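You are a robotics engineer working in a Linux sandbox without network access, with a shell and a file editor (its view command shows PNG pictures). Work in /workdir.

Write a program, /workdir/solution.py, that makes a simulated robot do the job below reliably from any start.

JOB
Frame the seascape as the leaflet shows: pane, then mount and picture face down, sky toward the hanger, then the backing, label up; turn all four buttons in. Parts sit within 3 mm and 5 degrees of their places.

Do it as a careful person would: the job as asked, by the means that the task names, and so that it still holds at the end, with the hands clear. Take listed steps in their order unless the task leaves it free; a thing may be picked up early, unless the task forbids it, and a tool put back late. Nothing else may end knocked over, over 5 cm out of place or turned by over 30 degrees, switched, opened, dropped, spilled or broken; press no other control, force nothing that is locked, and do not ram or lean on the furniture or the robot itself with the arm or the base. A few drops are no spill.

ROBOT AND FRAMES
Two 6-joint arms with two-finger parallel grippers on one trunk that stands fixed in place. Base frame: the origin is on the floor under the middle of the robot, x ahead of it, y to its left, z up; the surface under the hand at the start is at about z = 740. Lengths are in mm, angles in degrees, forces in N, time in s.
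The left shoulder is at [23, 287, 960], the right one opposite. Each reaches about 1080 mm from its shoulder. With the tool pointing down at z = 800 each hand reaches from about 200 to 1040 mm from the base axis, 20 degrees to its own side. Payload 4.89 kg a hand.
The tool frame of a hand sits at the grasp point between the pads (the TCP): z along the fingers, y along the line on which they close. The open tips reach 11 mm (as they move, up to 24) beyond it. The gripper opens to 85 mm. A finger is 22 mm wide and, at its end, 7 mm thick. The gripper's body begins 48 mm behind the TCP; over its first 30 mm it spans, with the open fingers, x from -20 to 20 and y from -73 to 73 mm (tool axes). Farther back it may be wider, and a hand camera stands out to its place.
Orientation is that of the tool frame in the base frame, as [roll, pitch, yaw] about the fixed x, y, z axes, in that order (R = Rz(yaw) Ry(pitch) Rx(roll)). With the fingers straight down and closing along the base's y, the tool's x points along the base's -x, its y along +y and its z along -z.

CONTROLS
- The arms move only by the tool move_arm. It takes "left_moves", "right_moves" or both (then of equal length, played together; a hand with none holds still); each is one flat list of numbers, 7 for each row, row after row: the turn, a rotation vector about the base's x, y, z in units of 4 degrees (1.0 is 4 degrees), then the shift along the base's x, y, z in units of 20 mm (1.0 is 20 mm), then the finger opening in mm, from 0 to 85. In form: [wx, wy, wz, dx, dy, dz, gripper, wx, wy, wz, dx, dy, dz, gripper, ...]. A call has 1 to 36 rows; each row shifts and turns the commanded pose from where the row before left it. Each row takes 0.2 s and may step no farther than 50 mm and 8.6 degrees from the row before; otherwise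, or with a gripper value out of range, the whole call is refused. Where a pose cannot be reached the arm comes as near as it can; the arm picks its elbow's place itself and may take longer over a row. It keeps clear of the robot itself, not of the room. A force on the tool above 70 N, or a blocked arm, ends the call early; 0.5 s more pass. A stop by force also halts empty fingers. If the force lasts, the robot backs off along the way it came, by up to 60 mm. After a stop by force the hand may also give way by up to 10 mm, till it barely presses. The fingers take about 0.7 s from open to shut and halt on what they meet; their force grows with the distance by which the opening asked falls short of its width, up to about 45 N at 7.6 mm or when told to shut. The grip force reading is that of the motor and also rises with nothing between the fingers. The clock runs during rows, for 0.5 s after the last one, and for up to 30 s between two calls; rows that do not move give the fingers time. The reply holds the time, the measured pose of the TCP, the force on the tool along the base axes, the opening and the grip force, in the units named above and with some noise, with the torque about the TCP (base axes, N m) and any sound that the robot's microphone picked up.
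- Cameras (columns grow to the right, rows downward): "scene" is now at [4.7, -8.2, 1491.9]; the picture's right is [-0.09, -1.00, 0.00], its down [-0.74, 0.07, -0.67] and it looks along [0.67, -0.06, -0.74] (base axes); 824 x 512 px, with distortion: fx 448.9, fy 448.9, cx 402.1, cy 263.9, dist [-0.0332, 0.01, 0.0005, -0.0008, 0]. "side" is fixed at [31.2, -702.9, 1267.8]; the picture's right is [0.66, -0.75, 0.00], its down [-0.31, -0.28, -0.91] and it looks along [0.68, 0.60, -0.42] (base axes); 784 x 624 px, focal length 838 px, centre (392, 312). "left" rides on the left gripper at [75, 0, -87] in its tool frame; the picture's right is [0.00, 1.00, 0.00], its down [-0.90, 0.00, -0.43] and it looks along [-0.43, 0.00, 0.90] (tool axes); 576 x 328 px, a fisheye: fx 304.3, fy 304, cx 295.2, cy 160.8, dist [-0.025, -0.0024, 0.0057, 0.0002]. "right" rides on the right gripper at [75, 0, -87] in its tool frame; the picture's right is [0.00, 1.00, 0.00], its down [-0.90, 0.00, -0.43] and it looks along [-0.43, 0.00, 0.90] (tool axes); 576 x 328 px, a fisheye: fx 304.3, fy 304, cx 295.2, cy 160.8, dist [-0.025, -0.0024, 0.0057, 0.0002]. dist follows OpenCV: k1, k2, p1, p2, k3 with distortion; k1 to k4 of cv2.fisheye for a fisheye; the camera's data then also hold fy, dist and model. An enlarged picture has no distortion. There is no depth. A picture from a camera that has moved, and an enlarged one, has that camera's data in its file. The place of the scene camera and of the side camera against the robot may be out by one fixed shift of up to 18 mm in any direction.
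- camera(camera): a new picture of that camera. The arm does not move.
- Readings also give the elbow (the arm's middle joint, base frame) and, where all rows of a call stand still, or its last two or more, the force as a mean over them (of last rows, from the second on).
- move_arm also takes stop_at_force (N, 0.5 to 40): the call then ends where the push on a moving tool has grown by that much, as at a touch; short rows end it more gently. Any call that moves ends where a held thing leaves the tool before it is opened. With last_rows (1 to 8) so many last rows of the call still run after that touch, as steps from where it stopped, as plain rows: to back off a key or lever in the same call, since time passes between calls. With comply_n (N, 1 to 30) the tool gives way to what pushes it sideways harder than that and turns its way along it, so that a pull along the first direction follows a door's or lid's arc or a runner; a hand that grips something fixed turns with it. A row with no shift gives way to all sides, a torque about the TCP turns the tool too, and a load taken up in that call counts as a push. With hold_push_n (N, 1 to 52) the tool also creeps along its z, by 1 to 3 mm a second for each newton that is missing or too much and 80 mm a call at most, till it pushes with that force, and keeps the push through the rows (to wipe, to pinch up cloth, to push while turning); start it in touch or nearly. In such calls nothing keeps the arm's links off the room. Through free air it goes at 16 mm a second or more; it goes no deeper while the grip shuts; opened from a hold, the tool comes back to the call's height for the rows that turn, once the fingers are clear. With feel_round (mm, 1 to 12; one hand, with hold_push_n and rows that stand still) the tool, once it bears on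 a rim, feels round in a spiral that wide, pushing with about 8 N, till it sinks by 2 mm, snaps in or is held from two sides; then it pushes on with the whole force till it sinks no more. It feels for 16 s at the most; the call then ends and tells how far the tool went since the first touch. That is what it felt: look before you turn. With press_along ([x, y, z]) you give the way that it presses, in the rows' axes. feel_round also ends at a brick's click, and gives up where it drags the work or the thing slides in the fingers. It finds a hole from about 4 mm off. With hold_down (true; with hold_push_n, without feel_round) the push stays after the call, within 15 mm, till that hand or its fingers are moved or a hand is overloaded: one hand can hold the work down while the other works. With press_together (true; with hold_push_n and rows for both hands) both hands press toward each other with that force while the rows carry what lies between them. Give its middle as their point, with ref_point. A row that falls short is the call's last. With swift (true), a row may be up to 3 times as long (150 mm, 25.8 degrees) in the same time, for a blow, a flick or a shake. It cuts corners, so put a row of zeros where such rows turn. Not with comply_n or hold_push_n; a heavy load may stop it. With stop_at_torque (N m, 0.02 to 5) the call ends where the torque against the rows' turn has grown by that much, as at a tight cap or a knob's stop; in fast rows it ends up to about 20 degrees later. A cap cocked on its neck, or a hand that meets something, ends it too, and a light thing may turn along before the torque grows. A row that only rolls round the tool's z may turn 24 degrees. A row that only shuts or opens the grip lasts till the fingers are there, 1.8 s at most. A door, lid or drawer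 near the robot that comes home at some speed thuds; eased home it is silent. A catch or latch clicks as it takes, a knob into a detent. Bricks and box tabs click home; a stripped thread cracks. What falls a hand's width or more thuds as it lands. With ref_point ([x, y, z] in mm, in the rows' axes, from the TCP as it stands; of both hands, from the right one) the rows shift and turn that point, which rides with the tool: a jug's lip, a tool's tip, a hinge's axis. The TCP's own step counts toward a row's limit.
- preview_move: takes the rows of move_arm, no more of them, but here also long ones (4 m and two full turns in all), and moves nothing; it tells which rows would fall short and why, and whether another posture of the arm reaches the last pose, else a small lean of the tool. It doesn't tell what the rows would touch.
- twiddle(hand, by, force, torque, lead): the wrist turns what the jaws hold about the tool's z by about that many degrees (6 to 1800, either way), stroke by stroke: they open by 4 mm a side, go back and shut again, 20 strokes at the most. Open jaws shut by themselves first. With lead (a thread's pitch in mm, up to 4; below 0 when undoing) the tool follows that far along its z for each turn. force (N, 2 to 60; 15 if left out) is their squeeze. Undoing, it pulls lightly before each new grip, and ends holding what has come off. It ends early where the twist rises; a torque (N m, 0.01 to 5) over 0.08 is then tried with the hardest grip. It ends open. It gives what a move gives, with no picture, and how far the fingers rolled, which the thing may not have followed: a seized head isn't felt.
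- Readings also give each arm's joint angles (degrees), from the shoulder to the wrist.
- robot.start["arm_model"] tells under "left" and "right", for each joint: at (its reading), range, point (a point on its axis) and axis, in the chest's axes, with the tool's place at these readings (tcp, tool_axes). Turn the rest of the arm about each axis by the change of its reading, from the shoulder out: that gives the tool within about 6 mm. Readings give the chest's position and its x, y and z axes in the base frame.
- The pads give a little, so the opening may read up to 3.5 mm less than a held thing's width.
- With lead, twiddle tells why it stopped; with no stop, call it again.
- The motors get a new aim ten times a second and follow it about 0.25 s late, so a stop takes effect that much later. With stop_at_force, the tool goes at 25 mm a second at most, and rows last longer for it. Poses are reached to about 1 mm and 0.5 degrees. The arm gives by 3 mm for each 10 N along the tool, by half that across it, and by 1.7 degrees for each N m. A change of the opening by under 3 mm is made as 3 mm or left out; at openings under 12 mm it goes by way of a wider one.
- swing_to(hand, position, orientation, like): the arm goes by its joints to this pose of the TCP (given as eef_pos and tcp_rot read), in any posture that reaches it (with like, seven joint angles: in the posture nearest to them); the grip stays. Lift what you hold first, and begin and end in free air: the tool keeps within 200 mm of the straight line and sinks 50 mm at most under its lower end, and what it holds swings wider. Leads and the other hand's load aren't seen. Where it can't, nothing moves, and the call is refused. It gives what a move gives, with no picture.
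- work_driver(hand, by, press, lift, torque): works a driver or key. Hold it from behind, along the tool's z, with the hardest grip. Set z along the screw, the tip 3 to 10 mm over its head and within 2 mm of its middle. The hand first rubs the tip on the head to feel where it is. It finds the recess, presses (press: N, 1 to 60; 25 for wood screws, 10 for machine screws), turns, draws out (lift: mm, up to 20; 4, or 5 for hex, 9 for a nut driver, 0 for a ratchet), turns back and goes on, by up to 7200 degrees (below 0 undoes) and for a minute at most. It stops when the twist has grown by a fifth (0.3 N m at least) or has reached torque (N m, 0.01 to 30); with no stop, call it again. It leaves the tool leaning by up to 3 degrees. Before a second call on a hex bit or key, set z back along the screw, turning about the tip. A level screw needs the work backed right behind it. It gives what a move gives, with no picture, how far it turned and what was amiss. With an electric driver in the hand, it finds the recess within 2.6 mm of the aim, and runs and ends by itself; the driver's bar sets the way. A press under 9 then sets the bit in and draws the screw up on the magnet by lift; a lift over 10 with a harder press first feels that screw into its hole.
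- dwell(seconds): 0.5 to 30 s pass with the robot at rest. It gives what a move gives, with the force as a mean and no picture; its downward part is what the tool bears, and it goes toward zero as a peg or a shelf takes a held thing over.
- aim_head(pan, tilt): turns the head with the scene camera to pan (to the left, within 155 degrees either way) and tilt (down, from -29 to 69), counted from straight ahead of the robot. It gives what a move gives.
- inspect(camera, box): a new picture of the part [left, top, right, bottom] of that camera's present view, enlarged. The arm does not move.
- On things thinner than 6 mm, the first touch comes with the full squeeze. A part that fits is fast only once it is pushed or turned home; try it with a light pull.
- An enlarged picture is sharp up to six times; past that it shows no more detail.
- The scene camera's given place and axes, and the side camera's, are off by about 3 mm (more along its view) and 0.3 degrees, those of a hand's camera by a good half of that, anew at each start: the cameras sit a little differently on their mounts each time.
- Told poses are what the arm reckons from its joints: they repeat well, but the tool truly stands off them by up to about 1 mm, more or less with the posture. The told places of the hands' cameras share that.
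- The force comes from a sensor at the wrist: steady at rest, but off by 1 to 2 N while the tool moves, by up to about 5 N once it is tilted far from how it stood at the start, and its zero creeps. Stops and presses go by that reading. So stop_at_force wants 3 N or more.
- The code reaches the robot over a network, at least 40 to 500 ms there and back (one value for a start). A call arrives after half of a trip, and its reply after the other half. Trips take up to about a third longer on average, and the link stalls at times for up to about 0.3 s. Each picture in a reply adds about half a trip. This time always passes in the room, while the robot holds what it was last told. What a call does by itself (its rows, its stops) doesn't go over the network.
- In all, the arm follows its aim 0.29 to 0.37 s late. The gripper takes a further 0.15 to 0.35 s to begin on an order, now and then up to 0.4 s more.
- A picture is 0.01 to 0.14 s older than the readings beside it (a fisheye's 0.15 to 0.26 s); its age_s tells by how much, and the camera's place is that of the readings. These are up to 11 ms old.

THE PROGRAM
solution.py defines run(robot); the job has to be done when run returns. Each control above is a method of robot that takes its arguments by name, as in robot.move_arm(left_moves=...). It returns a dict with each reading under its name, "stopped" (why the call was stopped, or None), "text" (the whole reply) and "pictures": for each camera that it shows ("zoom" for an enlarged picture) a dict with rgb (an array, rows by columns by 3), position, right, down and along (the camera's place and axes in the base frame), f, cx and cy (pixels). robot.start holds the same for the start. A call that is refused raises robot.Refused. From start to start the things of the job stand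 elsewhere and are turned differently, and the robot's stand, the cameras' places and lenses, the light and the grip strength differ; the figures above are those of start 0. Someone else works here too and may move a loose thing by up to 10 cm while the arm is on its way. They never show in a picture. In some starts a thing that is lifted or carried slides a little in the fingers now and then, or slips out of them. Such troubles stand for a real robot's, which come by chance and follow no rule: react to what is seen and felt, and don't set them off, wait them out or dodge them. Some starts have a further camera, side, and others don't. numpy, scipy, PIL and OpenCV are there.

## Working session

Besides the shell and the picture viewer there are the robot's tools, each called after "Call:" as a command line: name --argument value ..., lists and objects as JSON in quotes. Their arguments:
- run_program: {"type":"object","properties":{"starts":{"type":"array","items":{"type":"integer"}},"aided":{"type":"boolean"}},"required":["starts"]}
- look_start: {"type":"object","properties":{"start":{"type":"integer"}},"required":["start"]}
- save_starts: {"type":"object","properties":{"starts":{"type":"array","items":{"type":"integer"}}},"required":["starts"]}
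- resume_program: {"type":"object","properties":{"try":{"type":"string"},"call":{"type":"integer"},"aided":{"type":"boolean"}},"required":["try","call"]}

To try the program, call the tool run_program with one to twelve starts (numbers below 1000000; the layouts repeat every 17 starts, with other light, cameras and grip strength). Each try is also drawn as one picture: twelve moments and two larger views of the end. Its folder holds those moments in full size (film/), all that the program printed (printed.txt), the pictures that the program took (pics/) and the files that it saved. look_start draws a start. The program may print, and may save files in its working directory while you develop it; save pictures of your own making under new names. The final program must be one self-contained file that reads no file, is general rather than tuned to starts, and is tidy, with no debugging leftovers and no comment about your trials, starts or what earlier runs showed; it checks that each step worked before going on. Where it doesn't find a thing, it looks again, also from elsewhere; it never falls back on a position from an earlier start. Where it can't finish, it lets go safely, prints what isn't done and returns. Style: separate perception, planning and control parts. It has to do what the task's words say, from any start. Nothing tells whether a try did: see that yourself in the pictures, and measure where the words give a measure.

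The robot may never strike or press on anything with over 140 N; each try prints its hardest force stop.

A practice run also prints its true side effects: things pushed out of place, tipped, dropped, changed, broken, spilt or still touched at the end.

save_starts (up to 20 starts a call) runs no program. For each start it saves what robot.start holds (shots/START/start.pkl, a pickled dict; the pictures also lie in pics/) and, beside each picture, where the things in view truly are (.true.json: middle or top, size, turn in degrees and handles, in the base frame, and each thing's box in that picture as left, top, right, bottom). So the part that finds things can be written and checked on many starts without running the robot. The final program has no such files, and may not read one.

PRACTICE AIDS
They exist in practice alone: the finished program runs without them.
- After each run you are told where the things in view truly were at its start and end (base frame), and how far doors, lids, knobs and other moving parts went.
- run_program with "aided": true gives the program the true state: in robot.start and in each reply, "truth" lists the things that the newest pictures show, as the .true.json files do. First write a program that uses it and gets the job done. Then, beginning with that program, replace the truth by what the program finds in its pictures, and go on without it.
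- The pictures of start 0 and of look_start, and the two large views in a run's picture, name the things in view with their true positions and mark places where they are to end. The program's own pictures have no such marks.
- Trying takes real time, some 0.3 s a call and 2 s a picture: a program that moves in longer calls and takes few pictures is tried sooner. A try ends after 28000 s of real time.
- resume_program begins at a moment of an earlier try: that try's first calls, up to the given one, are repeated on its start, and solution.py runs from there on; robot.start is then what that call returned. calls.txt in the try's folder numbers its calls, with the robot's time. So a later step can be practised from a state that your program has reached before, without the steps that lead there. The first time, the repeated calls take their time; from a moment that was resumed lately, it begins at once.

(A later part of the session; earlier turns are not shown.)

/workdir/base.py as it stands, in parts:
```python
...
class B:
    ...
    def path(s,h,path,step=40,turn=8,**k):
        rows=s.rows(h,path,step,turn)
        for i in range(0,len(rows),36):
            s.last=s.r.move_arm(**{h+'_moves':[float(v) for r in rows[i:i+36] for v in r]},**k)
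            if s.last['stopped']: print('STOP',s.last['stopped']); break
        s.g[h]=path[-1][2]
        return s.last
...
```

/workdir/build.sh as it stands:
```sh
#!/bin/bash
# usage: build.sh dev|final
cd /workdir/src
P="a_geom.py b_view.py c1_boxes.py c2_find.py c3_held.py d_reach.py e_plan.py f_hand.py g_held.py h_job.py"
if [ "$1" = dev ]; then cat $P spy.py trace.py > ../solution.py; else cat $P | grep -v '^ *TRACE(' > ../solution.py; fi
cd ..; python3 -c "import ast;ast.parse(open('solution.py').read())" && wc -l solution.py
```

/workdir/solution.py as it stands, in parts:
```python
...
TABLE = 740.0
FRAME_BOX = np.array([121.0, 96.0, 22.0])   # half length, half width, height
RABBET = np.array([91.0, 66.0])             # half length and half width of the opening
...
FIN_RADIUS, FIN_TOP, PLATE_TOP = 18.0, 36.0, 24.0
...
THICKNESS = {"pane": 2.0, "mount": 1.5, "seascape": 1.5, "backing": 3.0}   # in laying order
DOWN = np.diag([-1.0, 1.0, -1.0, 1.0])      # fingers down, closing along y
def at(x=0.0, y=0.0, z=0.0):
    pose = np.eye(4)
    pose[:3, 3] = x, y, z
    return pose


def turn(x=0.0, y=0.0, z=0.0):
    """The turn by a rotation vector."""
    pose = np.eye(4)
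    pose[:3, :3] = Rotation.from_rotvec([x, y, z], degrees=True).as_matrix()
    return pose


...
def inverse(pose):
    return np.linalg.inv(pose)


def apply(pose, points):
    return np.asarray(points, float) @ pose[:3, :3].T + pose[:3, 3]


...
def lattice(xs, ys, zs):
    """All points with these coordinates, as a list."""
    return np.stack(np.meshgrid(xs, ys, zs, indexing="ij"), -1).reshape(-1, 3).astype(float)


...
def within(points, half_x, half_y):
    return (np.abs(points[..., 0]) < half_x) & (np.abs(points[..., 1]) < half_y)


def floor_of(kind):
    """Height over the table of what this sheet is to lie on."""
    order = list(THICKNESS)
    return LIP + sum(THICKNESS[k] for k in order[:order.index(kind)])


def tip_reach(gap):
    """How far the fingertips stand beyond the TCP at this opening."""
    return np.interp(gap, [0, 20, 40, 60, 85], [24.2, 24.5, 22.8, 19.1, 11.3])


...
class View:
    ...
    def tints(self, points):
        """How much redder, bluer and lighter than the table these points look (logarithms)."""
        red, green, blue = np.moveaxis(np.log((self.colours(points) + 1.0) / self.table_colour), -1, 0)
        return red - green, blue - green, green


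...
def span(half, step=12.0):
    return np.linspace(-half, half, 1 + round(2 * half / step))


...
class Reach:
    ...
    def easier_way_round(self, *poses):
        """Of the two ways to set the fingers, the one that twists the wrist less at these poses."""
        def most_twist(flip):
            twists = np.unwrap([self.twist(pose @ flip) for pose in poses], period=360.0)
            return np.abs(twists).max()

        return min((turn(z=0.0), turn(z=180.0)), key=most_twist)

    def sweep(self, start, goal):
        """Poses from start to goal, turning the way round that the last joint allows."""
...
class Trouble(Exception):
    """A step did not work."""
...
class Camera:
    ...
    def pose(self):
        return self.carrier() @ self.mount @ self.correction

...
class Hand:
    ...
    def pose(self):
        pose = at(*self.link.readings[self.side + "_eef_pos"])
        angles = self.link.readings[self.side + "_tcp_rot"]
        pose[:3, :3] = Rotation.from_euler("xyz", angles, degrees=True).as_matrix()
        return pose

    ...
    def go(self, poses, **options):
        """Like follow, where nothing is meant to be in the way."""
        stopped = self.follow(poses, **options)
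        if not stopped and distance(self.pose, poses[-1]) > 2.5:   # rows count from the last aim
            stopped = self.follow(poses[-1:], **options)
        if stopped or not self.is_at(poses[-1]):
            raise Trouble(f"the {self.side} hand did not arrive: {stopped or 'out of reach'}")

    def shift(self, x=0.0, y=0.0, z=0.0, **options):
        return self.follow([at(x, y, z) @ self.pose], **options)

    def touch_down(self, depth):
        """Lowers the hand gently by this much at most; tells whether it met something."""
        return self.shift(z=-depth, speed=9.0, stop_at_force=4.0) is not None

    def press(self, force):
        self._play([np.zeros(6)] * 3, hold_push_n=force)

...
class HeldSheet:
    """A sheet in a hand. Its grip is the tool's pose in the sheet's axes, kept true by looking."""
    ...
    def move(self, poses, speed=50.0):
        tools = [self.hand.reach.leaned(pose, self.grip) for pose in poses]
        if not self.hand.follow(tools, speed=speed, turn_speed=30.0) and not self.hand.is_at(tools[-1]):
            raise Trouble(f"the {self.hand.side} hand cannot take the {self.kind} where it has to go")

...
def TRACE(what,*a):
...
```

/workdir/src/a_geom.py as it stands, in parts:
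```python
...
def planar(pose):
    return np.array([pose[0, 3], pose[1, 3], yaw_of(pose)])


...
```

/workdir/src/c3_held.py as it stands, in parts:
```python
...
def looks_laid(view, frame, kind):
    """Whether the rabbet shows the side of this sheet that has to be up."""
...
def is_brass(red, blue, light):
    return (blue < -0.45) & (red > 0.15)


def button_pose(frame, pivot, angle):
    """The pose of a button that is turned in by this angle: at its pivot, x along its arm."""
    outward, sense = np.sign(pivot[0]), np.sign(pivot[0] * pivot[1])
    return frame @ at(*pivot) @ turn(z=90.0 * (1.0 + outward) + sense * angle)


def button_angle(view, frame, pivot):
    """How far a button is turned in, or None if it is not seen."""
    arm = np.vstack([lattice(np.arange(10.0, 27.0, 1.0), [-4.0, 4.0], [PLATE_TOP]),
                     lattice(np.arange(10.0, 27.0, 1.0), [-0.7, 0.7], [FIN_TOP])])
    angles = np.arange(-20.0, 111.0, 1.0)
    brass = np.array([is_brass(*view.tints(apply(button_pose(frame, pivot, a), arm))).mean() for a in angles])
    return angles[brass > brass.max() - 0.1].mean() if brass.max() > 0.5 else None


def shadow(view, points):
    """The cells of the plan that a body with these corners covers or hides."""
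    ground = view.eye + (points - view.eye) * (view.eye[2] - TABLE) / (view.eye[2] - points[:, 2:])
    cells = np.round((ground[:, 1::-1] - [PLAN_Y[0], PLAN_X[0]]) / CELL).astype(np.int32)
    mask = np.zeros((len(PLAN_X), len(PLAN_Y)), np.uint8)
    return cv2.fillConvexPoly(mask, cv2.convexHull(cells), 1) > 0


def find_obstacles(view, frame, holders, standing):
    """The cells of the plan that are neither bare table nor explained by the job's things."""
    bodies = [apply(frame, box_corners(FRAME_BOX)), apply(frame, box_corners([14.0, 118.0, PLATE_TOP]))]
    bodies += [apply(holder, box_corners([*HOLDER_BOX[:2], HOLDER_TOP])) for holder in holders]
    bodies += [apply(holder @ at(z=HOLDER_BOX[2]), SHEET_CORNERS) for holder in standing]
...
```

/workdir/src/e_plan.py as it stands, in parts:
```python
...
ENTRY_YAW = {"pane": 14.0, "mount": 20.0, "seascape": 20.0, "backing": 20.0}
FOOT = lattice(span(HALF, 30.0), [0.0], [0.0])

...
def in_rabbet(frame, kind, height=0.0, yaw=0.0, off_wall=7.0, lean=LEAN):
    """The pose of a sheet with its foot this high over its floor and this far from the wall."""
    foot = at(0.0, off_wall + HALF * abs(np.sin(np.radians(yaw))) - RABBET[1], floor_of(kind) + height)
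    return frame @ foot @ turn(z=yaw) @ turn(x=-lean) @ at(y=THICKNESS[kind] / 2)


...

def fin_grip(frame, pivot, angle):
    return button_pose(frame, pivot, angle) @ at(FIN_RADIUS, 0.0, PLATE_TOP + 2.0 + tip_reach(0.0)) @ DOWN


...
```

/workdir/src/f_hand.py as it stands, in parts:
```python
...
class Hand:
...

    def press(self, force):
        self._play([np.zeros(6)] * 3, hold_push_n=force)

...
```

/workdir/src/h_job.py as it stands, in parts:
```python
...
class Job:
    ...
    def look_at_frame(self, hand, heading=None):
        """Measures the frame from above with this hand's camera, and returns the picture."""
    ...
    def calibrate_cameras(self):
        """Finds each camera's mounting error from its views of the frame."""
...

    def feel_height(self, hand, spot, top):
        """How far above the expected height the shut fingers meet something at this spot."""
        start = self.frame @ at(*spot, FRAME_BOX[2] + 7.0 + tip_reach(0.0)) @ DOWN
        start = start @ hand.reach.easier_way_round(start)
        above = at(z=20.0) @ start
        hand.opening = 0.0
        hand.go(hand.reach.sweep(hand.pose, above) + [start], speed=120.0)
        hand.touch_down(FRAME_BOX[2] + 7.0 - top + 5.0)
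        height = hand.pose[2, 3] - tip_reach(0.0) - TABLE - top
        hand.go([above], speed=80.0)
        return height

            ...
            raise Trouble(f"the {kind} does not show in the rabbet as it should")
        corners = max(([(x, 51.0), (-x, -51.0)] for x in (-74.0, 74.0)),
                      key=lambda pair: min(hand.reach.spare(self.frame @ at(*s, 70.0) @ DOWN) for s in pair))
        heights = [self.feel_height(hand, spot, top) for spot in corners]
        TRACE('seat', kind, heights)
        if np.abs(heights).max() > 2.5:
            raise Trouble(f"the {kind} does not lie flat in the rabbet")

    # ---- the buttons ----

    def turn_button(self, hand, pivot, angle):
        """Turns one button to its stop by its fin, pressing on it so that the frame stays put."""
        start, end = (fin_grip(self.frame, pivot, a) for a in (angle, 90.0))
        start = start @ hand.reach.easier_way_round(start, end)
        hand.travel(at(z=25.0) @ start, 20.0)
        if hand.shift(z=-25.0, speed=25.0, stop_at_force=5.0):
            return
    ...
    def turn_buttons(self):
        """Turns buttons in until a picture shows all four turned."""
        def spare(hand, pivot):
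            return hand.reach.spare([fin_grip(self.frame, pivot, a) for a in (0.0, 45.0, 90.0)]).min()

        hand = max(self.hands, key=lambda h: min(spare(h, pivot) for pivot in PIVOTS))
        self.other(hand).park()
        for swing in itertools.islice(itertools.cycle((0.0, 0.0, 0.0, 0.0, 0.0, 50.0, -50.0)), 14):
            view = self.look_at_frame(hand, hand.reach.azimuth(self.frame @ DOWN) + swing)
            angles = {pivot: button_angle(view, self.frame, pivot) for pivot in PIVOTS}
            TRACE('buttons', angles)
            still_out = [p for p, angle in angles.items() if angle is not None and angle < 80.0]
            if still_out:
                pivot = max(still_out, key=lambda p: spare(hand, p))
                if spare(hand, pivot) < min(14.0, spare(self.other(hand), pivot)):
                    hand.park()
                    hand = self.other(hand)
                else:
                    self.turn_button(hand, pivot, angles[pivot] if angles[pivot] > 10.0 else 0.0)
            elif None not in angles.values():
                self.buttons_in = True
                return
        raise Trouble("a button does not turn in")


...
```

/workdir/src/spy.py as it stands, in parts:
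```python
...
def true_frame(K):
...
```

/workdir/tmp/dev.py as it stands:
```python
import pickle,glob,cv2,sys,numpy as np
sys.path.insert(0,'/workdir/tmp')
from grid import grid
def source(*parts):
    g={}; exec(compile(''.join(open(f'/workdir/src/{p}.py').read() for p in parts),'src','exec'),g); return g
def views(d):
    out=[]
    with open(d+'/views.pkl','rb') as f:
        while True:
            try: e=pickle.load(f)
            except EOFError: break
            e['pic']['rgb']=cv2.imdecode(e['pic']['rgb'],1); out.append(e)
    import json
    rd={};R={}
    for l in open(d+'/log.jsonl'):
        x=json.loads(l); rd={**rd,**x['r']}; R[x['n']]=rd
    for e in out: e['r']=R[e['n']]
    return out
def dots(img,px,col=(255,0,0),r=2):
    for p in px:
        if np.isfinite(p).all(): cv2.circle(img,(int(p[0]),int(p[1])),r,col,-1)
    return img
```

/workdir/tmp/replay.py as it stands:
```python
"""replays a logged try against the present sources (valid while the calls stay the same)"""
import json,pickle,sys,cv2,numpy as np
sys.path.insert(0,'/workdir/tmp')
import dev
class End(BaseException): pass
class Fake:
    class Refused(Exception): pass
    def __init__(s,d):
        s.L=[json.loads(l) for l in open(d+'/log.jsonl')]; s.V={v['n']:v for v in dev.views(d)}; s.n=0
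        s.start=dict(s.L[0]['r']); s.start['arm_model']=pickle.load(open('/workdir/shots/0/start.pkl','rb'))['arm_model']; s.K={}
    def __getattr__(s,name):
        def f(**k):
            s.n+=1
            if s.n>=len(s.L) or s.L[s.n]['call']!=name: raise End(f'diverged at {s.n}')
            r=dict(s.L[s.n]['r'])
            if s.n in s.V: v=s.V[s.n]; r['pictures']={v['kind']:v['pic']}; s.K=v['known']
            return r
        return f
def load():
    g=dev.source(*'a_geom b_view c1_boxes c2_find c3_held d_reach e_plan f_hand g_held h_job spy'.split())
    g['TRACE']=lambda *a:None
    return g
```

```bash
cd /workdir && python3 - <<'E'
def sub(path, old, new, count=1):
    s=open(path).read(); assert old in s, (path, old); open(path,'w').write(s.replace(old,new,count))
s=open('src/c3_held.py').read()
a=s.index('def button_angle'); b=s.index('def shadow')
s=s[:a]+'''def button_angle(view, frame, pivot):
    """How far a button is turned in, by matching its silhouette; None if it is not seen."""
    side = span(38.0, 0.5)
    spots = apply(frame @ at(*pivot), lattice(side, side, [PLATE_TOP])).reshape(len(side), -1, 3)
    brass = is_brass(*view.tints(spots)).astype(np.float32)
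    spots = spots[8:-8, 8:-8]   # the match may shift by what is cut off
    heights = np.linspace(0.0, FIN_TOP - PLATE_TOP, 5).reshape(-1, 1, 1, 1)
    rays = spots + heights * (view.eye - spots) / (view.eye - spots)[..., 2:]

    def likeness(angle):
        local = apply(inverse(button_pose(frame, pivot, angle)), rays)
        radius = np.linalg.norm(local[0, ..., :2], axis=-1)
        arm = within(local[0] - [16.0, 0.0, 0.0], 11.0, 5.0) | ((radius > 3.5) & (radius < 6.5))
        fin = within(local - [FIN_RADIUS, 0.0, 0.0], 9.0, 1.5).any(0)
        return cv2.matchTemplate(brass, (arm | fin).astype(np.float32), cv2.TM_CCOEFF_NORMED).max()

    score, angle = max((likeness(angle), angle) for angle in np.arange(-20.0, 110.1, 2.5))
    return angle if score > 0.55 else None


'''+s[b:]
open('src/c3_held.py','w').write(s)
s=open('src/h_job.py').read()
a=s.index('    def feel_height'); b=s.index('    # ---- the buttons')
s=s[:a]+'''    def touch_sheet(self, hand, spot, top):
        """Lowers the shut fingers onto this spot; tells how far above `top` they meet something."""
        start = self.frame @ at(*spot, PLATE_TOP + 6.0 + tip_reach(0.0)) @ DOWN
        start = start @ hand.reach.easier_way_round(start)
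        hand.opening = 0.0
        if hand.pose[2, 3] < start[2, 3]:
            hand.go([at(z=start[2, 3] + 20.0 - hand.pose[2, 3]) @ hand.pose], speed=80.0)
        hand.go(hand.reach.sweep(hand.pose, at(z=20.0) @ start) + [start], speed=120.0)
        hand.touch_down(PLATE_TOP + 11.0 - top)
        return hand.pose[2, 3] - tip_reach(0.0) - TABLE - top

    def check_seat(self, hand, kind):
        """Checks by sight and touch that a sheet lies flat in the rabbet; coaxes it off a rail."""
        def spare(pair):
            return min(hand.reach.spare(self.frame @ at(*spot, 70.0) @ DOWN) for spot in pair)

        top = floor_of(kind) + THICKNESS[kind]
        for _ in range(4):
            view = self.look_at_frame(hand)
            TRACE('laid', kind, view, self.frame)
            corners = max(DIAGONALS, key=spare)
            heights = np.array([self.touch_sheet(hand, spot, top) for spot in corners])
            TRACE('seat', kind, heights)
            if heights.min() < -2.5:
                break
            if heights.max() < 2.5 and np.ptp(heights) < 1.3:
                if looks_laid(view, self.frame, kind):
                    return
                break
            self.touch_sheet(hand, (0.0, 0.0), top)
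            downhill = self.frame[:3, :2] @ np.sign(corners[heights.argmin()])
            hand.press(6.0)
            hand.shift(*(8.0 * downhill), speed=8.0, hold_push_n=6.0)
        raise Trouble(f"the {kind} does not lie in the rabbet as it should")

'''+s[b:]
s=s.replace('angle is not None and angle < 80.0','angle is not None and angle < 79.0')
open('src/h_job.py','w').write(s)
sub('src/e_plan.py','''FOOT = lattice''','''DIAGONALS = [[(x, 51.0), (-x, -51.0)] for x in (-74.0, 74.0)]   # where a laid sheet is felt
FOOT = lattice''')
E
cat > src/inject.py <<'E'
_si=HeldSheet.stand_in
def _s(self,frame):
    ok=_si(self,frame)
    if ok: self.move([in_rabbet(frame,self.kind,0.5,off_wall={'pane':6,'mount':5,'seascape':7,'backing':5}[self.kind])],speed=10.)
    return ok
HeldSheet.stand_in=_s
E
./build.sh dev && cat src/inject.py >> solution.py
```

```text
1365 solution.py
```

Call:
run_program --starts '[51,52]' --aided true

```text
start 51: the program ran to its end; ended at 522 s after 265 calls; force stops 0; side effects: none; picture: runs/015_start51/film.png
truly, at the start (base frame, mm): picture frame middle [612.0, -67.0, 753.0], turned -8.0 degrees; clear pane middle [521.0, -364.0, 813.0], turned -113.0 degrees; window mount middle [541.0, 170.0, 813.0], turned -111.0 degrees; seascape middle [771.0, -364.0, 813.0], turned -58.0 degrees; backing board middle [653.0, 205.0, 813.0], turned -101.0 degrees; slotted holder middle [519.0, -363.0, 753.0], turned -113.0 degrees; slotted holder middle [539.0, 171.0, 753.0], turned -111.0 degrees; slotted holder middle [653.0, 205.0, 753.0], turned -101.0 degrees; near left turn button middle [561.0, -126.0, 766.0], turned to 0.0 degrees (shut 0.0, open 90.0); far left turn button middle [582.0, 24.0, 766.0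], turned to 0.0 degrees (shut 0.0, open 90.0); near right turn button middle [645.0, -138.0, 766.0], turned to 0.0 degrees (shut 0.0, open 90.0); far right turn button middle [666.0, 12.0, 766.0], turned to 0.0 degrees (shut 0.0, open 90.0); slotted holder middle [769.0, -365.0, 753.0], turned -58.0 degrees
truly, at the end (base frame, mm): picture frame middle [615.0, -63.0, 753.0], turned -7.0 degrees; clear pane middle [616.0, -53.0, 754.0], turned -7.0 degrees; window mount middle [616.0, -52.0, 755.0], turned -7.0 degrees; seascape middle [616.0, -53.0, 757.0], turned -7.0 degrees; backing board middle [617.0, -53.0, 760.0], turned -7.0 degrees; slotted holder middle [519.0, -364.0, 753.0], turned -113.0 degrees
truly, parts that move: near left turn button turns from 0 (shut) to 90 (open) degrees: 0 at the start, 0 to 90 on the way, 90 at the end; far left turn button turns from 0 (shut) to 90 (open) degrees: 0 at the start, 0 to 90 on the way, 90 at the end; near right turn button turns from 0 (shut) to 90 (open) degrees: 0 at the start, 0 to 90 on the way, 90 at the end; far right turn button turns from 0 (shut) to 90 (open) degrees: 0 at the start, 0 to 90 on the way, 90 at the end
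The seascape is framed.

start 52: the program ran to its end; ended at 601 s after 277 calls; force stops 0; side effects: none; picture: runs/015_start52/film.png
truly, at the start (base frame, mm): picture frame middle [743.0, 36.0, 753.0], turned 20.0 degrees; clear pane middle [649.0, -234.0, 813.0], turned -79.0 degrees; window mount middle [662.0, 301.0, 813.0], turned -59.0 degrees; seascape middle [830.0, -241.0, 813.0], turned -103.0 degrees; backing board middle [901.0, 354.0, 813.0], turned -127.0 degrees; slotted holder middle [660.0, 300.0, 753.0], turned -59.0 degrees; far left turn button middle [673.0, 103.0, 766.0], turned to 0.0 degrees (shut 0.0, open 90.0); far right turn button middle [753.0, 132.0, 766.0], turned to 0.0 degrees (shut 0.0, open 90.0); slotted holder middle [901.0, 354.0, 753.0], turned -127.0 degrees; near left turn button middle [725.0, -40.0, 766.0], turned to 0.0 degrees (shut 0.0, open 90.0); near right turn button middle [805.0, -11.0, 766.0], turned to 0.0 degrees (shut 0.0, open 90.0)
truly, at the end (base frame, mm): picture frame middle [742.0, 39.0, 753.0], turned 20.0 degrees; clear pane middle [739.0, 49.0, 754.0], turned 20.0 degrees; window mount middle [738.0, 50.0, 755.0], turned 20.0 degrees; seascape middle [739.0, 49.0, 757.0], turned 20.0 degrees; backing board middle [740.0, 48.0, 762.0], turned 20.0 degrees
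truly, parts that move: far left turn button turns from 0 (shut) to 90 (open) degrees: 0 at the start, 0 to 0 on the way, 0 at the end; far right turn button turns from 0 (shut) to 90 (open) degrees: 0 at the start, 0 to 0 on the way, 0 at the end; near left turn button turns from 0 (shut) to 90 (open) degrees: 0 at the start, 0 to 0 on the way, 0 at the end; near right turn button turns from 0 (shut) to 90 (open) degrees: 0 at the start, 0 to 0 on the way, 0 at the end
Stopped: the backing does not lie in the rabbet as it should.
Not done: the backing is not laid in; the buttons are not all turned in.
```

```bash
cd /workdir && for s in 51 52; do echo == $s; grep -E " (laid|seat|buttons) " runs/015_start$s/trace.txt | sed -E 's/border.*true/true/' | cut -c1-100; done
```

```text
== 51
#68 laid pane true [0.0 0.5 14.0] tilt 0
#73 seat pane [-0.7 -0.9]
#114 laid mount true [0.2 -0.5 16.0] tilt 0
#119 seat mount [-0.3 -0.3]
#166 laid seascape true [1.0 0.8 17.0] tilt 0
#171 seat seascape [-0.4 -0.5]
#214 laid backing true [-1.0 0.6 20.0] tilt 0
#219 seat backing [-0.2 -0.3]
#223 buttons [0, 2, 2, 2][0.0, 0.0, 0.0, 0.0]
#233 buttons [88, -2, 2, 2][90.0, 0.0, 0.0, 0.0]
#243 buttons [90, 88, 0, 0][90.0, 0.0, 90.0, 0.0]
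#253 buttons [90, 90, 0, 88][90.0, 90.0, 90.0, 0.0]
#264 buttons [88, 88, 88, 88][90.0, 90.0, 90.0, 90.0]
== 52
#66 laid pane true [-0.0 0.9 14.0] tilt 0
#71 seat pane [-0.5 -0.3]
#114 laid mount true [0.8 0.8 16.0] tilt 0
#119 seat mount [-0.4 -0.6]
#166 laid seascape true [0.5 0.0 17.0] tilt 0
#171 seat seascape [-0.1 0.0]
#222 laid backing true [-1.1 1.5 22.0] tilt 2
#227 seat backing [3.0 0.0]
#236 laid backing true [-1.1 1.5 22.0] tilt 2
#241 seat backing [3.3 0.1]
#250 laid backing true [-1.1 1.5 22.0] tilt 2
#255 seat backing [3.2 -0.1]
#264 laid backing true [-1.1 1.5 22.0] tilt 2
#269 seat backing [3.1 -0.1]
```

```bash
cd /workdir && python3 - <<'E'
import sys; sys.path.insert(0,'/workdir/tmp')
from replay import *
g=load(); globals().update({k:v for k,v in g.items() if not k.startswith('__')})
K={}
for l in open('runs/015_start52/log.jsonl'):
    d=json.loads(l); r=d['r']
    for x in r.get('truth',[]): K[x['name']]=x
    if 222<=d['n']<=250 and 'left_eef_pos' in r:
        F=true_frame(K); b=K['backing board']
        print(d['n'],list(d['args']),apply(inverse(F),r['left_eef_pos']).round(1),(F[:3,:3].T@r['left_force']).round(1),r['left_finger_gap'],planar(F).round(1),b['centre'],b['yaw'],b['foot_top_z'],(r['stopped'] or '')[:20])
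E
```

```text
223 [] [73.9 50.3 54.7] [0.2 0.2 0. ] 0.0 [ 738.5   49.  -160.1] [740.0, 48.0, 762.0] 20.0 [758.0, 765.0] 
224 ['stop_at_force'] [73.8 50.  48.2] [0.2 0.2 0.8] 0.0 [ 738.5   49.  -160.1] [740.0, 48.0, 762.0] 20.0 [758.0, 765.0] stopped in row 6 (le
225 [] [74.2 49.8 73.8] [-0.3  0.4 -0.6] 0.0 [ 738.5   49.  -160.1] [740.0, 48.0, 762.0] 20.0 [758.0, 765.0] 
226 [] [-74.7 -52.4  54.8] [ 0.2  0.8 -0.8] 0.0 [ 738.5   49.  -160.1] [740.0, 48.0, 762.0] 20.0 [758.0, 765.0] 
227 ['stop_at_force'] [-74.3 -52.3  45.2] [0.1 0.5 0.6] 0.0 [ 738.5   49.  -160.1] [740.0, 48.0, 762.0] 20.0 [758.0, 765.0] stopped in row 8 (le
228 [] [-74.7 -52.3  73.7] [-0.1  0.5 -0.5] 0.0 [ 738.5   49.  -160.1] [740.0, 48.0, 762.0] 20.0 [758.0, 765.0] 
229 [] [ 0.7 -0.9 55. ] [ 0.3  0.5 -0.1] 0.0 [ 738.5   49.  -160.1] [740.0, 48.0, 762.0] 20.0 [758.0, 765.0] 
230 ['stop_at_force'] [ 0.7 -1.2 46.6] [-0.4  0.5  1.4] 0.0 [ 738.5   49.  -160.1] [740.0, 48.0, 762.0] 20.0 [758.0, 765.0] stopped in row 6 (le
231 ['hold_push_n'] [ 0.7 -1.2 46.4] [ 0.9 -1.1  6.8] 0.0 [ 738.5   49.  -160.1] [740.0, 48.0, 762.0] 20.0 [758.0, 765.0] 
232 ['hold_push_n'] [-7.  -8.  46.4] [2.2 2.4 5. ] 0.0 [ 738.5   49.  -160.1] [740.0, 48.0, 762.0] 20.0 [758.0, 765.0] 
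233 [] [ -7.4  -8.8 192.1] [-0.3  0.1 -0.3] 0.0 [ 738.5   49.  -160.1] [740.0, 48.0, 762.0] 20.0 [758.0, 765.0] 
234 [] [ -7.1  -7.9 195.1] [-0.4 -0.3 -0.2] 0.0 [ 738.5   49.  -160.1] [740.0, 48.0, 762.0] 20.0 [758.0, 765.0] 
235 [] [ 45.9  -1.9 194.6] [-0.4  0.7 -0.2] 85.2 [ 738.5   49.  -160.1] [740.0, 48.0, 762.0] 20.0 [758.0, 765.0] 
237 [] [72.9 50.  53.7] [-0.3  0.4 -0.1] 0.0 [ 738.5   49.  -160.1] [740.0, 48.0, 762.0] 20.0 [758.0, 765.0] 
238 ['stop_at_force'] [72.5 50.3 48.5] [-0.1  0.3  1.2] 0.0 [ 738.5   49.  -160.1] [740.0, 48.0, 762.0] 20.0 [758.0, 765.0] stopped in row 5 (le
239 [] [72.7 50.  73.9] [-0.9  1.  -0.1] 0.0 [ 738.5   49.  -160.1] [740.0, 48.0, 762.0] 20.0 [758.0, 765.0] 
240 [] [-73.5 -51.7  53.8] [-0.1  1.3  0. ] 0.0 [ 738.5   49.  -160.1] [740.0, 48.0, 762.0] 20.0 [758.0, 765.0] 
241 ['stop_at_force'] [-73.6 -51.5  45.3] [0.6 0.2 0.6] 0.0 [ 738.5   49.  -160.1] [740.0, 48.0, 762.0] 20.0 [758.0, 765.0] stopped in row 7 (le
242 [] [-73.4 -51.7  73.8] [-0.6 -0.1 -0.8] 0.0 [ 738.5   49.  -160.1] [740.0, 48.0, 762.0] 20.0 [758.0, 765.0] 
243 [] [-0.1 -0.3 54.7] [ 0.1  0.7 -0.3] 0.0 [ 738.5   49.  -160.1] [740.0, 48.0, 762.0] 20.0 [758.0, 765.0] 
244 ['stop_at_force'] [-0.1 -0.3 46.6] [0.5 0.3 1.1] 0.0 [ 738.5   49.  -160.1] [740.0, 48.0, 762.0] 20.0 [758.0, 765.0] stopped in row 7 (le
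245 ['hold_push_n'] [-0.1 -0.3 46.4] [ 1.4 -1.1  6. ] 0.0 [ 738.5   49.  -160.1] [740.0, 48.0, 762.0] 20.0 [758.0, 765.0] 
246 ['hold_push_n'] [-7.8 -7.3 46.3] [2.2 2.5 5.5] 0.0 [ 738.5   49.  -160.1] [740.0, 48.0, 762.0] 20.0 [758.0, 765.0] 
247 [] [ -8.1  -9.1 191.5] [-0.8  0.3  0.1] 0.0 [ 738.5   49.  -160.1] [740.0, 48.0, 762.0] 20.0 [758.0, 765.0] 
248 [] [ -8.3  -6.8 194.9] [0.5 0.4 0.2] 0.0 [ 738.5   49.  -160.1] [740.0, 48.0, 762.0] 20.0 [758.0, 765.0] 
249 [] [ 45.7  -0.7 196.1] [-0.3  1.3 -0.3] 85.2 [ 738.5   49.  -160.1] [740.0, 48.0, 762.0] 20.0 [758.0, 765.0] 
```

```bash
cd /workdir && python3 - <<'E'
def sub(path, old, new, count=1):
    s=open(path).read(); assert old in s, (path, old); open(path,'w').write(s.replace(old,new,count))
s=open('src/h_job.py').read()
a=s.index('    def touch_sheet'); b=s.index('    # ---- the buttons')
s=s[:a]+'''    def check_seat(self, hand, kind):
        """Checks by touch and sight that a sheet lies flat in the rabbet; nudges it off a rail."""
        def spare(pair):
            return min(hand.reach.spare(self.frame @ at(*spot, 70.0) @ DOWN) for spot in pair)

        top = floor_of(kind) + THICKNESS[kind]
        for _ in range(4):
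            view = self.look_at_frame(hand)
            TRACE('laid', kind, view, self.frame)
            corners = max(DIAGONALS, key=spare)
            errors = np.array([hand.feel(self.frame @ at(*spot, top)) for spot in corners])
            TRACE('seat', kind, errors)
            flat = errors.max() < 2.5 and np.ptp(errors) < 1.3
            if errors.min() < -2.5 or (flat and not looks_laid(view, self.frame, kind)):
                break
            if flat:
                return
            for place in nudge_places(self.frame, corners[errors.argmax()]):
                hand.feel(place)
                hand.shift(z=0.6)
                hand.shift(*(-NUDGE * place[:3, 1]), speed=8.0)
        raise Trouble(f"the {kind} does not lie in the rabbet as it should")

'''+s[b:]
open('src/h_job.py','w').write(s)
sub('src/f_hand.py','''    def press(self''','''    def feel(self, place):
        """Lowers the shut fingers onto a place on the frame; tells how much higher they meet it."""
        tool = place @ at(z=tip_reach(0.0)) @ DOWN
        tool = tool @ self.reach.easier_way_round(tool)
        depth = TABLE + PLATE_TOP + 6.0 - place[2, 3]
        start = at(z=depth) @ tool
        self.opening = 0.0
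        if self.pose[2, 3] < start[2, 3]:
            self.go([at(z=start[2, 3] + 20.0 - self.pose[2, 3]) @ self.pose], speed=80.0)
        self.go(self.reach.sweep(self.pose, at(z=20.0) @ start) + [start], speed=120.0)
        self.touch_down(depth + 5.0)
        return self.pose[2, 3] - tool[2, 3]

    def press(self''')
sub('src/e_plan.py','''def fin_grip(''','''def nudge_places(frame, corner):
    """Places on the rails at a corner, y outward, from which a fingertip pushes a sheet in."""
    x, y = np.sign(corner)
    walls = [at(along, y * RABBET[1]) @ turn(z=90.0 - 90.0 * y) for along in (-76.0, 76.0)]
    walls.append(at(x * RABBET[0]) @ turn(z=-90.0 * x))
    return [frame @ wall @ at(0.0, NUDGE + 5.5, FRAME_BOX[2]) for wall in walls]


def fin_grip(''')
sub('src/e_plan.py','''FOOT = lattice''','''NUDGE = 11.0                    # how far a fingertip goes to push a sheet off a rail
FOOT = lattice''')
E
cat > src/inject.py <<'E'
def _r(self):
    self.waiting=['backing']
    self.calibrate_cameras()
    self.check_seat(self.hands[0],'backing')
    self.waiting=[]
Job.run=_r
E
./build.sh dev && cat src/inject.py >> solution.py
```

```text
1375 solution.py
```

Call:
resume_program --try "015_start52" --call 222 --aided true

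```text
start 52: the program ran to its end; ended at 617 s after 54 calls; force stops 0; side effects: none; picture: runs/016_start52/film.png
truly, at the start (base frame, mm): picture frame middle [743.0, 36.0, 753.0], turned 20.0 degrees; clear pane middle [649.0, -234.0, 813.0], turned -79.0 degrees; window mount middle [662.0, 301.0, 813.0], turned -59.0 degrees; seascape middle [830.0, -241.0, 813.0], turned -103.0 degrees; backing board middle [901.0, 354.0, 813.0], turned -127.0 degrees; slotted holder middle [660.0, 300.0, 753.0], turned -59.0 degrees; far left turn button middle [673.0, 103.0, 766.0], turned to 0.0 degrees (shut 0.0, open 90.0); far right turn button middle [753.0, 132.0, 766.0], turned to 0.0 degrees (shut 0.0, open 90.0); slotted holder middle [901.0, 354.0, 753.0], turned -127.0 degrees; near left turn button middle [725.0, -40.0, 766.0], turned to 0.0 degrees (shut 0.0, open 90.0); near right turn button middle [805.0, -11.0, 766.0], turned to 0.0 degrees (shut 0.0, open 90.0)
truly, at the end (base frame, mm): picture frame middle [742.0, 39.0, 753.0], turned 20.0 degrees; clear pane middle [739.0, 48.0, 754.0], turned 20.0 degrees; window mount middle [738.0, 50.0, 755.0], turned 20.0 degrees; seascape middle [739.0, 49.0, 757.0], turned 20.0 degrees; backing board middle [739.0, 49.0, 760.0], turned 20.0 degrees
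truly, parts that move: far left turn button turns from 0 (shut) to 90 (open) degrees: 0 at the start, 0 to 0 on the way, 0 at the end; far right turn button turns from 0 (shut) to 90 (open) degrees: 0 at the start, 0 to 0 on the way, 0 at the end; near left turn button turns from 0 (shut) to 90 (open) degrees: 0 at the start, 0 to 0 on the way, 0 at the end; near right turn button turns from 0 (shut) to 90 (open) degrees: 0 at the start, 0 to 0 on the way, 0 at the end
Not done: the buttons are not all turned in.
```

```bash
cd /workdir && d=$(ls -dt runs/* | head -1); echo $d; grep -E " (laid|seat|buttons) " $d/trace.txt | sed -E 's/border.*true/true/' | cut -c1-100
```

```text
runs/016_start52
#24 laid backing true [-1.1 1.5 22.0] tilt 2
#29 seat backing [3.2 -0.2]
#47 laid backing true [0.4 -0.2 20.0] tilt 0
#52 seat backing [-0.4 -0.3]
```

```bash
cd /workdir && ./build.sh final && awk 'length>100{print FILENAME": "FNR": "length}' solution.py | wc -l; for f in src/[a-h]*.py; do awk -v f=$f 'length>100 && !/TRACE/{print f":"FNR":"$0}' $f; done; python3 -m pyflakes solution.py 2>&1 | head
```

```text
1303 solution.py
43
src/b_view.py:57:        red, green, blue = np.moveaxis(np.log((self.colours(points) + 1.0) / self.table_colour), -1, 0)
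src/c1_boxes.py:74:        return np.concatenate([np.sign(miss) * scale * np.sqrt(np.log1p((miss / scale) ** 2)), prior * q])
src/c1_boxes.py:113:    """The correction that makes a fixed camera see the frame where it is; `guess` is where it did."""
src/c1_boxes.py:118:        correction = at(*robust_fit(lambda q: outline.misses(frame, at(*q)), correction[:3, 3], search / 4.0))
src/c2_find.py:22:HOLDER_LOOK = [(np.vstack([lattice(span(49.0), [14.0, 25.0], [8.0]), lattice(span(49.0), [6.0], [24.0])]),
src/c2_find.py:27:BESIDE_FACE = np.vstack([sheet_patch([-100.0, 100.0], [85.0, 105.0, 122.0]), sheet_patch(span(80.0, 20.0), [139.0])])
src/c2_find.py:29:    "mount": [(np.vstack([sheet_patch([-80.0, 80.0], [25.0, 45.0, 65.0, 85.0, 105.0]), sheet_patch(span(80.0, 20.0), [122.0])]), is_white, 3.0),
src/c2_find.py:32:    "seascape": [(sheet_patch(span(84.0), [105.0, 122.0]), is_sky, 3.0), (BESIDE_FACE, not_(is_sky), 2.0)],
src/c2_find.py:33:    "backing": [(sheet_patch(span(84.0, 20.0), [45.0, 85.0, 122.0]), is_wood, 3.0), (BESIDE_FACE, not_(is_wood), 2.0)],
src/c2_find.py:39:    """For each yaw and each cell of the plan: how well a thing there would have this look, 0 to 1."""
src/c2_find.py:40:    tints = {z: view.tints(plan_points(z)) for z in np.unique(np.vstack([p[0] for p in look])[:, 2])}
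src/c2_find.py:47:            count = sum(passed[z][i:i + rows, j:j + columns] for (i, j), z in zip(cells, points[:, 2]))
src/c3_held.py:21:    half_x, half_z = np.round((np.array([HALF, HEIGHT / 2]) + ray[[0, 2]] / ray[1] * thickness / 2) / step).astype(int)
src/c3_held.py:29:        slope = ndimage.gaussian_filter1d(cv2.blur(np.nan_to_num(turned, nan=4.5), size), 1.2, 1 - axis, order=1)
src/c3_held.py:37:        score = (sum(level[i + half_x, j + s] - level[i - half_x, j + s] for s in (-half_z, half_z)) / half_x
src/c3_held.py:38:                 + sum(upright[i + s, j + half_z] - upright[i + s, j - half_z] for s in (-half_x, half_x)) / half_z) / 8
src/c3_held.py:55:    return all(test(*view.tints(apply(frame, patch))).mean() > 0.5 for test, patch in zip(tests, (border, middle)))
src/c3_held.py:98:    bodies = [apply(frame, box_corners(FRAME_BOX)), apply(frame, box_corners([14.0, 118.0, PLATE_TOP]))]
src/c3_held.py:102:    return ndimage.binary_opening(~is_table(*view.tints(plan_points(0.0))) & ~explained, np.ones((4, 4)))
src/collect.py:11:        h.travel(h.reach.drawn_in(at(F[0,3]-60,F[1,3]+(290 if s=='left' else -290),1050)@DOWN)); h.camera.whole()
src/collect.py:14:            p=min([H@at(z=195)@turn(z=k)@DOWN@at(x=15) for k in(0,180)],key=lambda p:abs(h.reach.twist(p)))
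src/collect.py:19:            h.travel(h.reach.drawn_in(at(*F[:3,3])@turn(z=az+d)@at(-45,0,195)@DOWN)); h.camera.close_up(apply(F,box_corners(FRAME_BOX)))
src/collect.py:30:        scene.close_up(np.vstack([apply(h.pose@inverse(G),SHEET_CORNERS),apply(F,box_corners(FRAME_BOX))]),8)
src/collect.py:31:        h.follow(h.reach.sweep(h.pose,P1)); h.follow([P0],speed=80); h.follow([S@G],speed=10,stop_at_force=4); h.grip(30)
src/d_reach.py:75:            ends.append([*pose[:3, 3], *Rotation.from_matrix(tilt).as_rotvec(degrees=True), heading])
src/e_plan.py:32:        return [ndimage.map_coordinates(m, cells, order=1, mode="nearest") for m in (self.high, self.low)]
src/e_plan.py:58:        trouble = (0.02 * np.sum(np.maximum(wanted - high, 0.0) ** 2, -1) + 0.2 * np.sum(low < 15.0, -1)
src/e_plan.py:86:    foot = at(0.0, off_wall + HALF * abs(np.sin(np.radians(yaw))) - RABBET[1], floor_of(kind) + height)
src/e_plan.py:98:        poses.append(at(*(edge - 42.5 * across - (tip_reach(85.0) - overlap) * along - tool[:3, 3])) @ tool)
src/e_plan.py:111:    return button_pose(frame, pivot, angle) @ at(FIN_RADIUS, 0.0, PLATE_TOP + 2.0 + tip_reach(0.0)) @ DOWN
src/e_plan.py:119:    buttons = [max(r.spare([fin_grip(frame, pivot, a) for a in (0.0, 45.0, 90.0)]).min() for r in reaches)
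src/e_plan.py:132:    places = [at(*shift) @ frame for shift in lattice(np.arange(-200.0, 0.0, 5.0), span(60.0, 10.0), [0.0])]
src/e_plan.py:133:    return max([frame] + [p for p in places if np.min(room.clearances(apply(p, rim))) > 12.0], key=worth)
src/e_plan.py:140:            for place in (at(middle[0]) @ turn(z=90.0), at(-middle[0]) @ turn(z=90.0), at(y=-middle[1]))]
src/f_hand.py:82:            stopped = self.link.call("move_arm", **{self.side + "_moves": moves}, **options)["stopped"]
src/g_held.py:21:        if not self.hand.follow(tools, speed=speed, turn_speed=30.0) and not self.hand.is_at(tools[-1]):
src/g_held.py:22:            raise Trouble(f"the {self.hand.side} hand cannot take the {self.kind} where it has to go")
src/g_held.py:76:        """Lowers the sheet askew into the rabbet and squares it up against the wall, if it enters."""
src/g_held.py:88:        self.move([in_rabbet(frame, kind, 0.7, angle) for angle in np.linspace(yaw, 0.0, 11)], speed=15.0)
src/h_job.py:76:                return Room(obstacles, self.holders.values(), [self.holders[k] for k in standing if k != kind])
src/h_job.py:81:        view = camera.close_up(apply(self.frame, box_corners(FRAME_BOX + [margin, margin, 0.0])), 0.0)
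src/h_job.py:121:        self.frame = frames[0] @ on_table(*planar(inverse(frames[0]) @ frames[1]) / 2) @ at(z=-TABLE)
src/h_job.py:191:            goals = [in_rabbet(self.frame, held.kind, yaw=way * ENTRY_YAW[held.kind], lean=0.0) for way in (-1, 1)]
src/h_job.py:192:            held.carry(plan_route(room, held.hand.reach, held.grip, held.pose, goals), room, self.frame)
src/h_job.py:194:            if np.abs(apply(self.frame, FOOT) - apply(before, FOOT)).max() < 8.0 and held.stand_in(self.frame):
src/h_job.py:208:        hand = max(self.hands, key=lambda h: h.reach.spare(self.holders[kind] @ at(z=HEIGHT) @ DOWN))
src/h_job.py:258:            hand.follow([axis @ turn(z=t) @ inverse(axis) @ pressed for t in turns], hold_push_n=15.0)
src/h_job.py:265:            return hand.reach.spare([fin_grip(self.frame, pivot, a) for a in (0.0, 45.0, 90.0)]).min()
python3.13: No module named pyflakes
```

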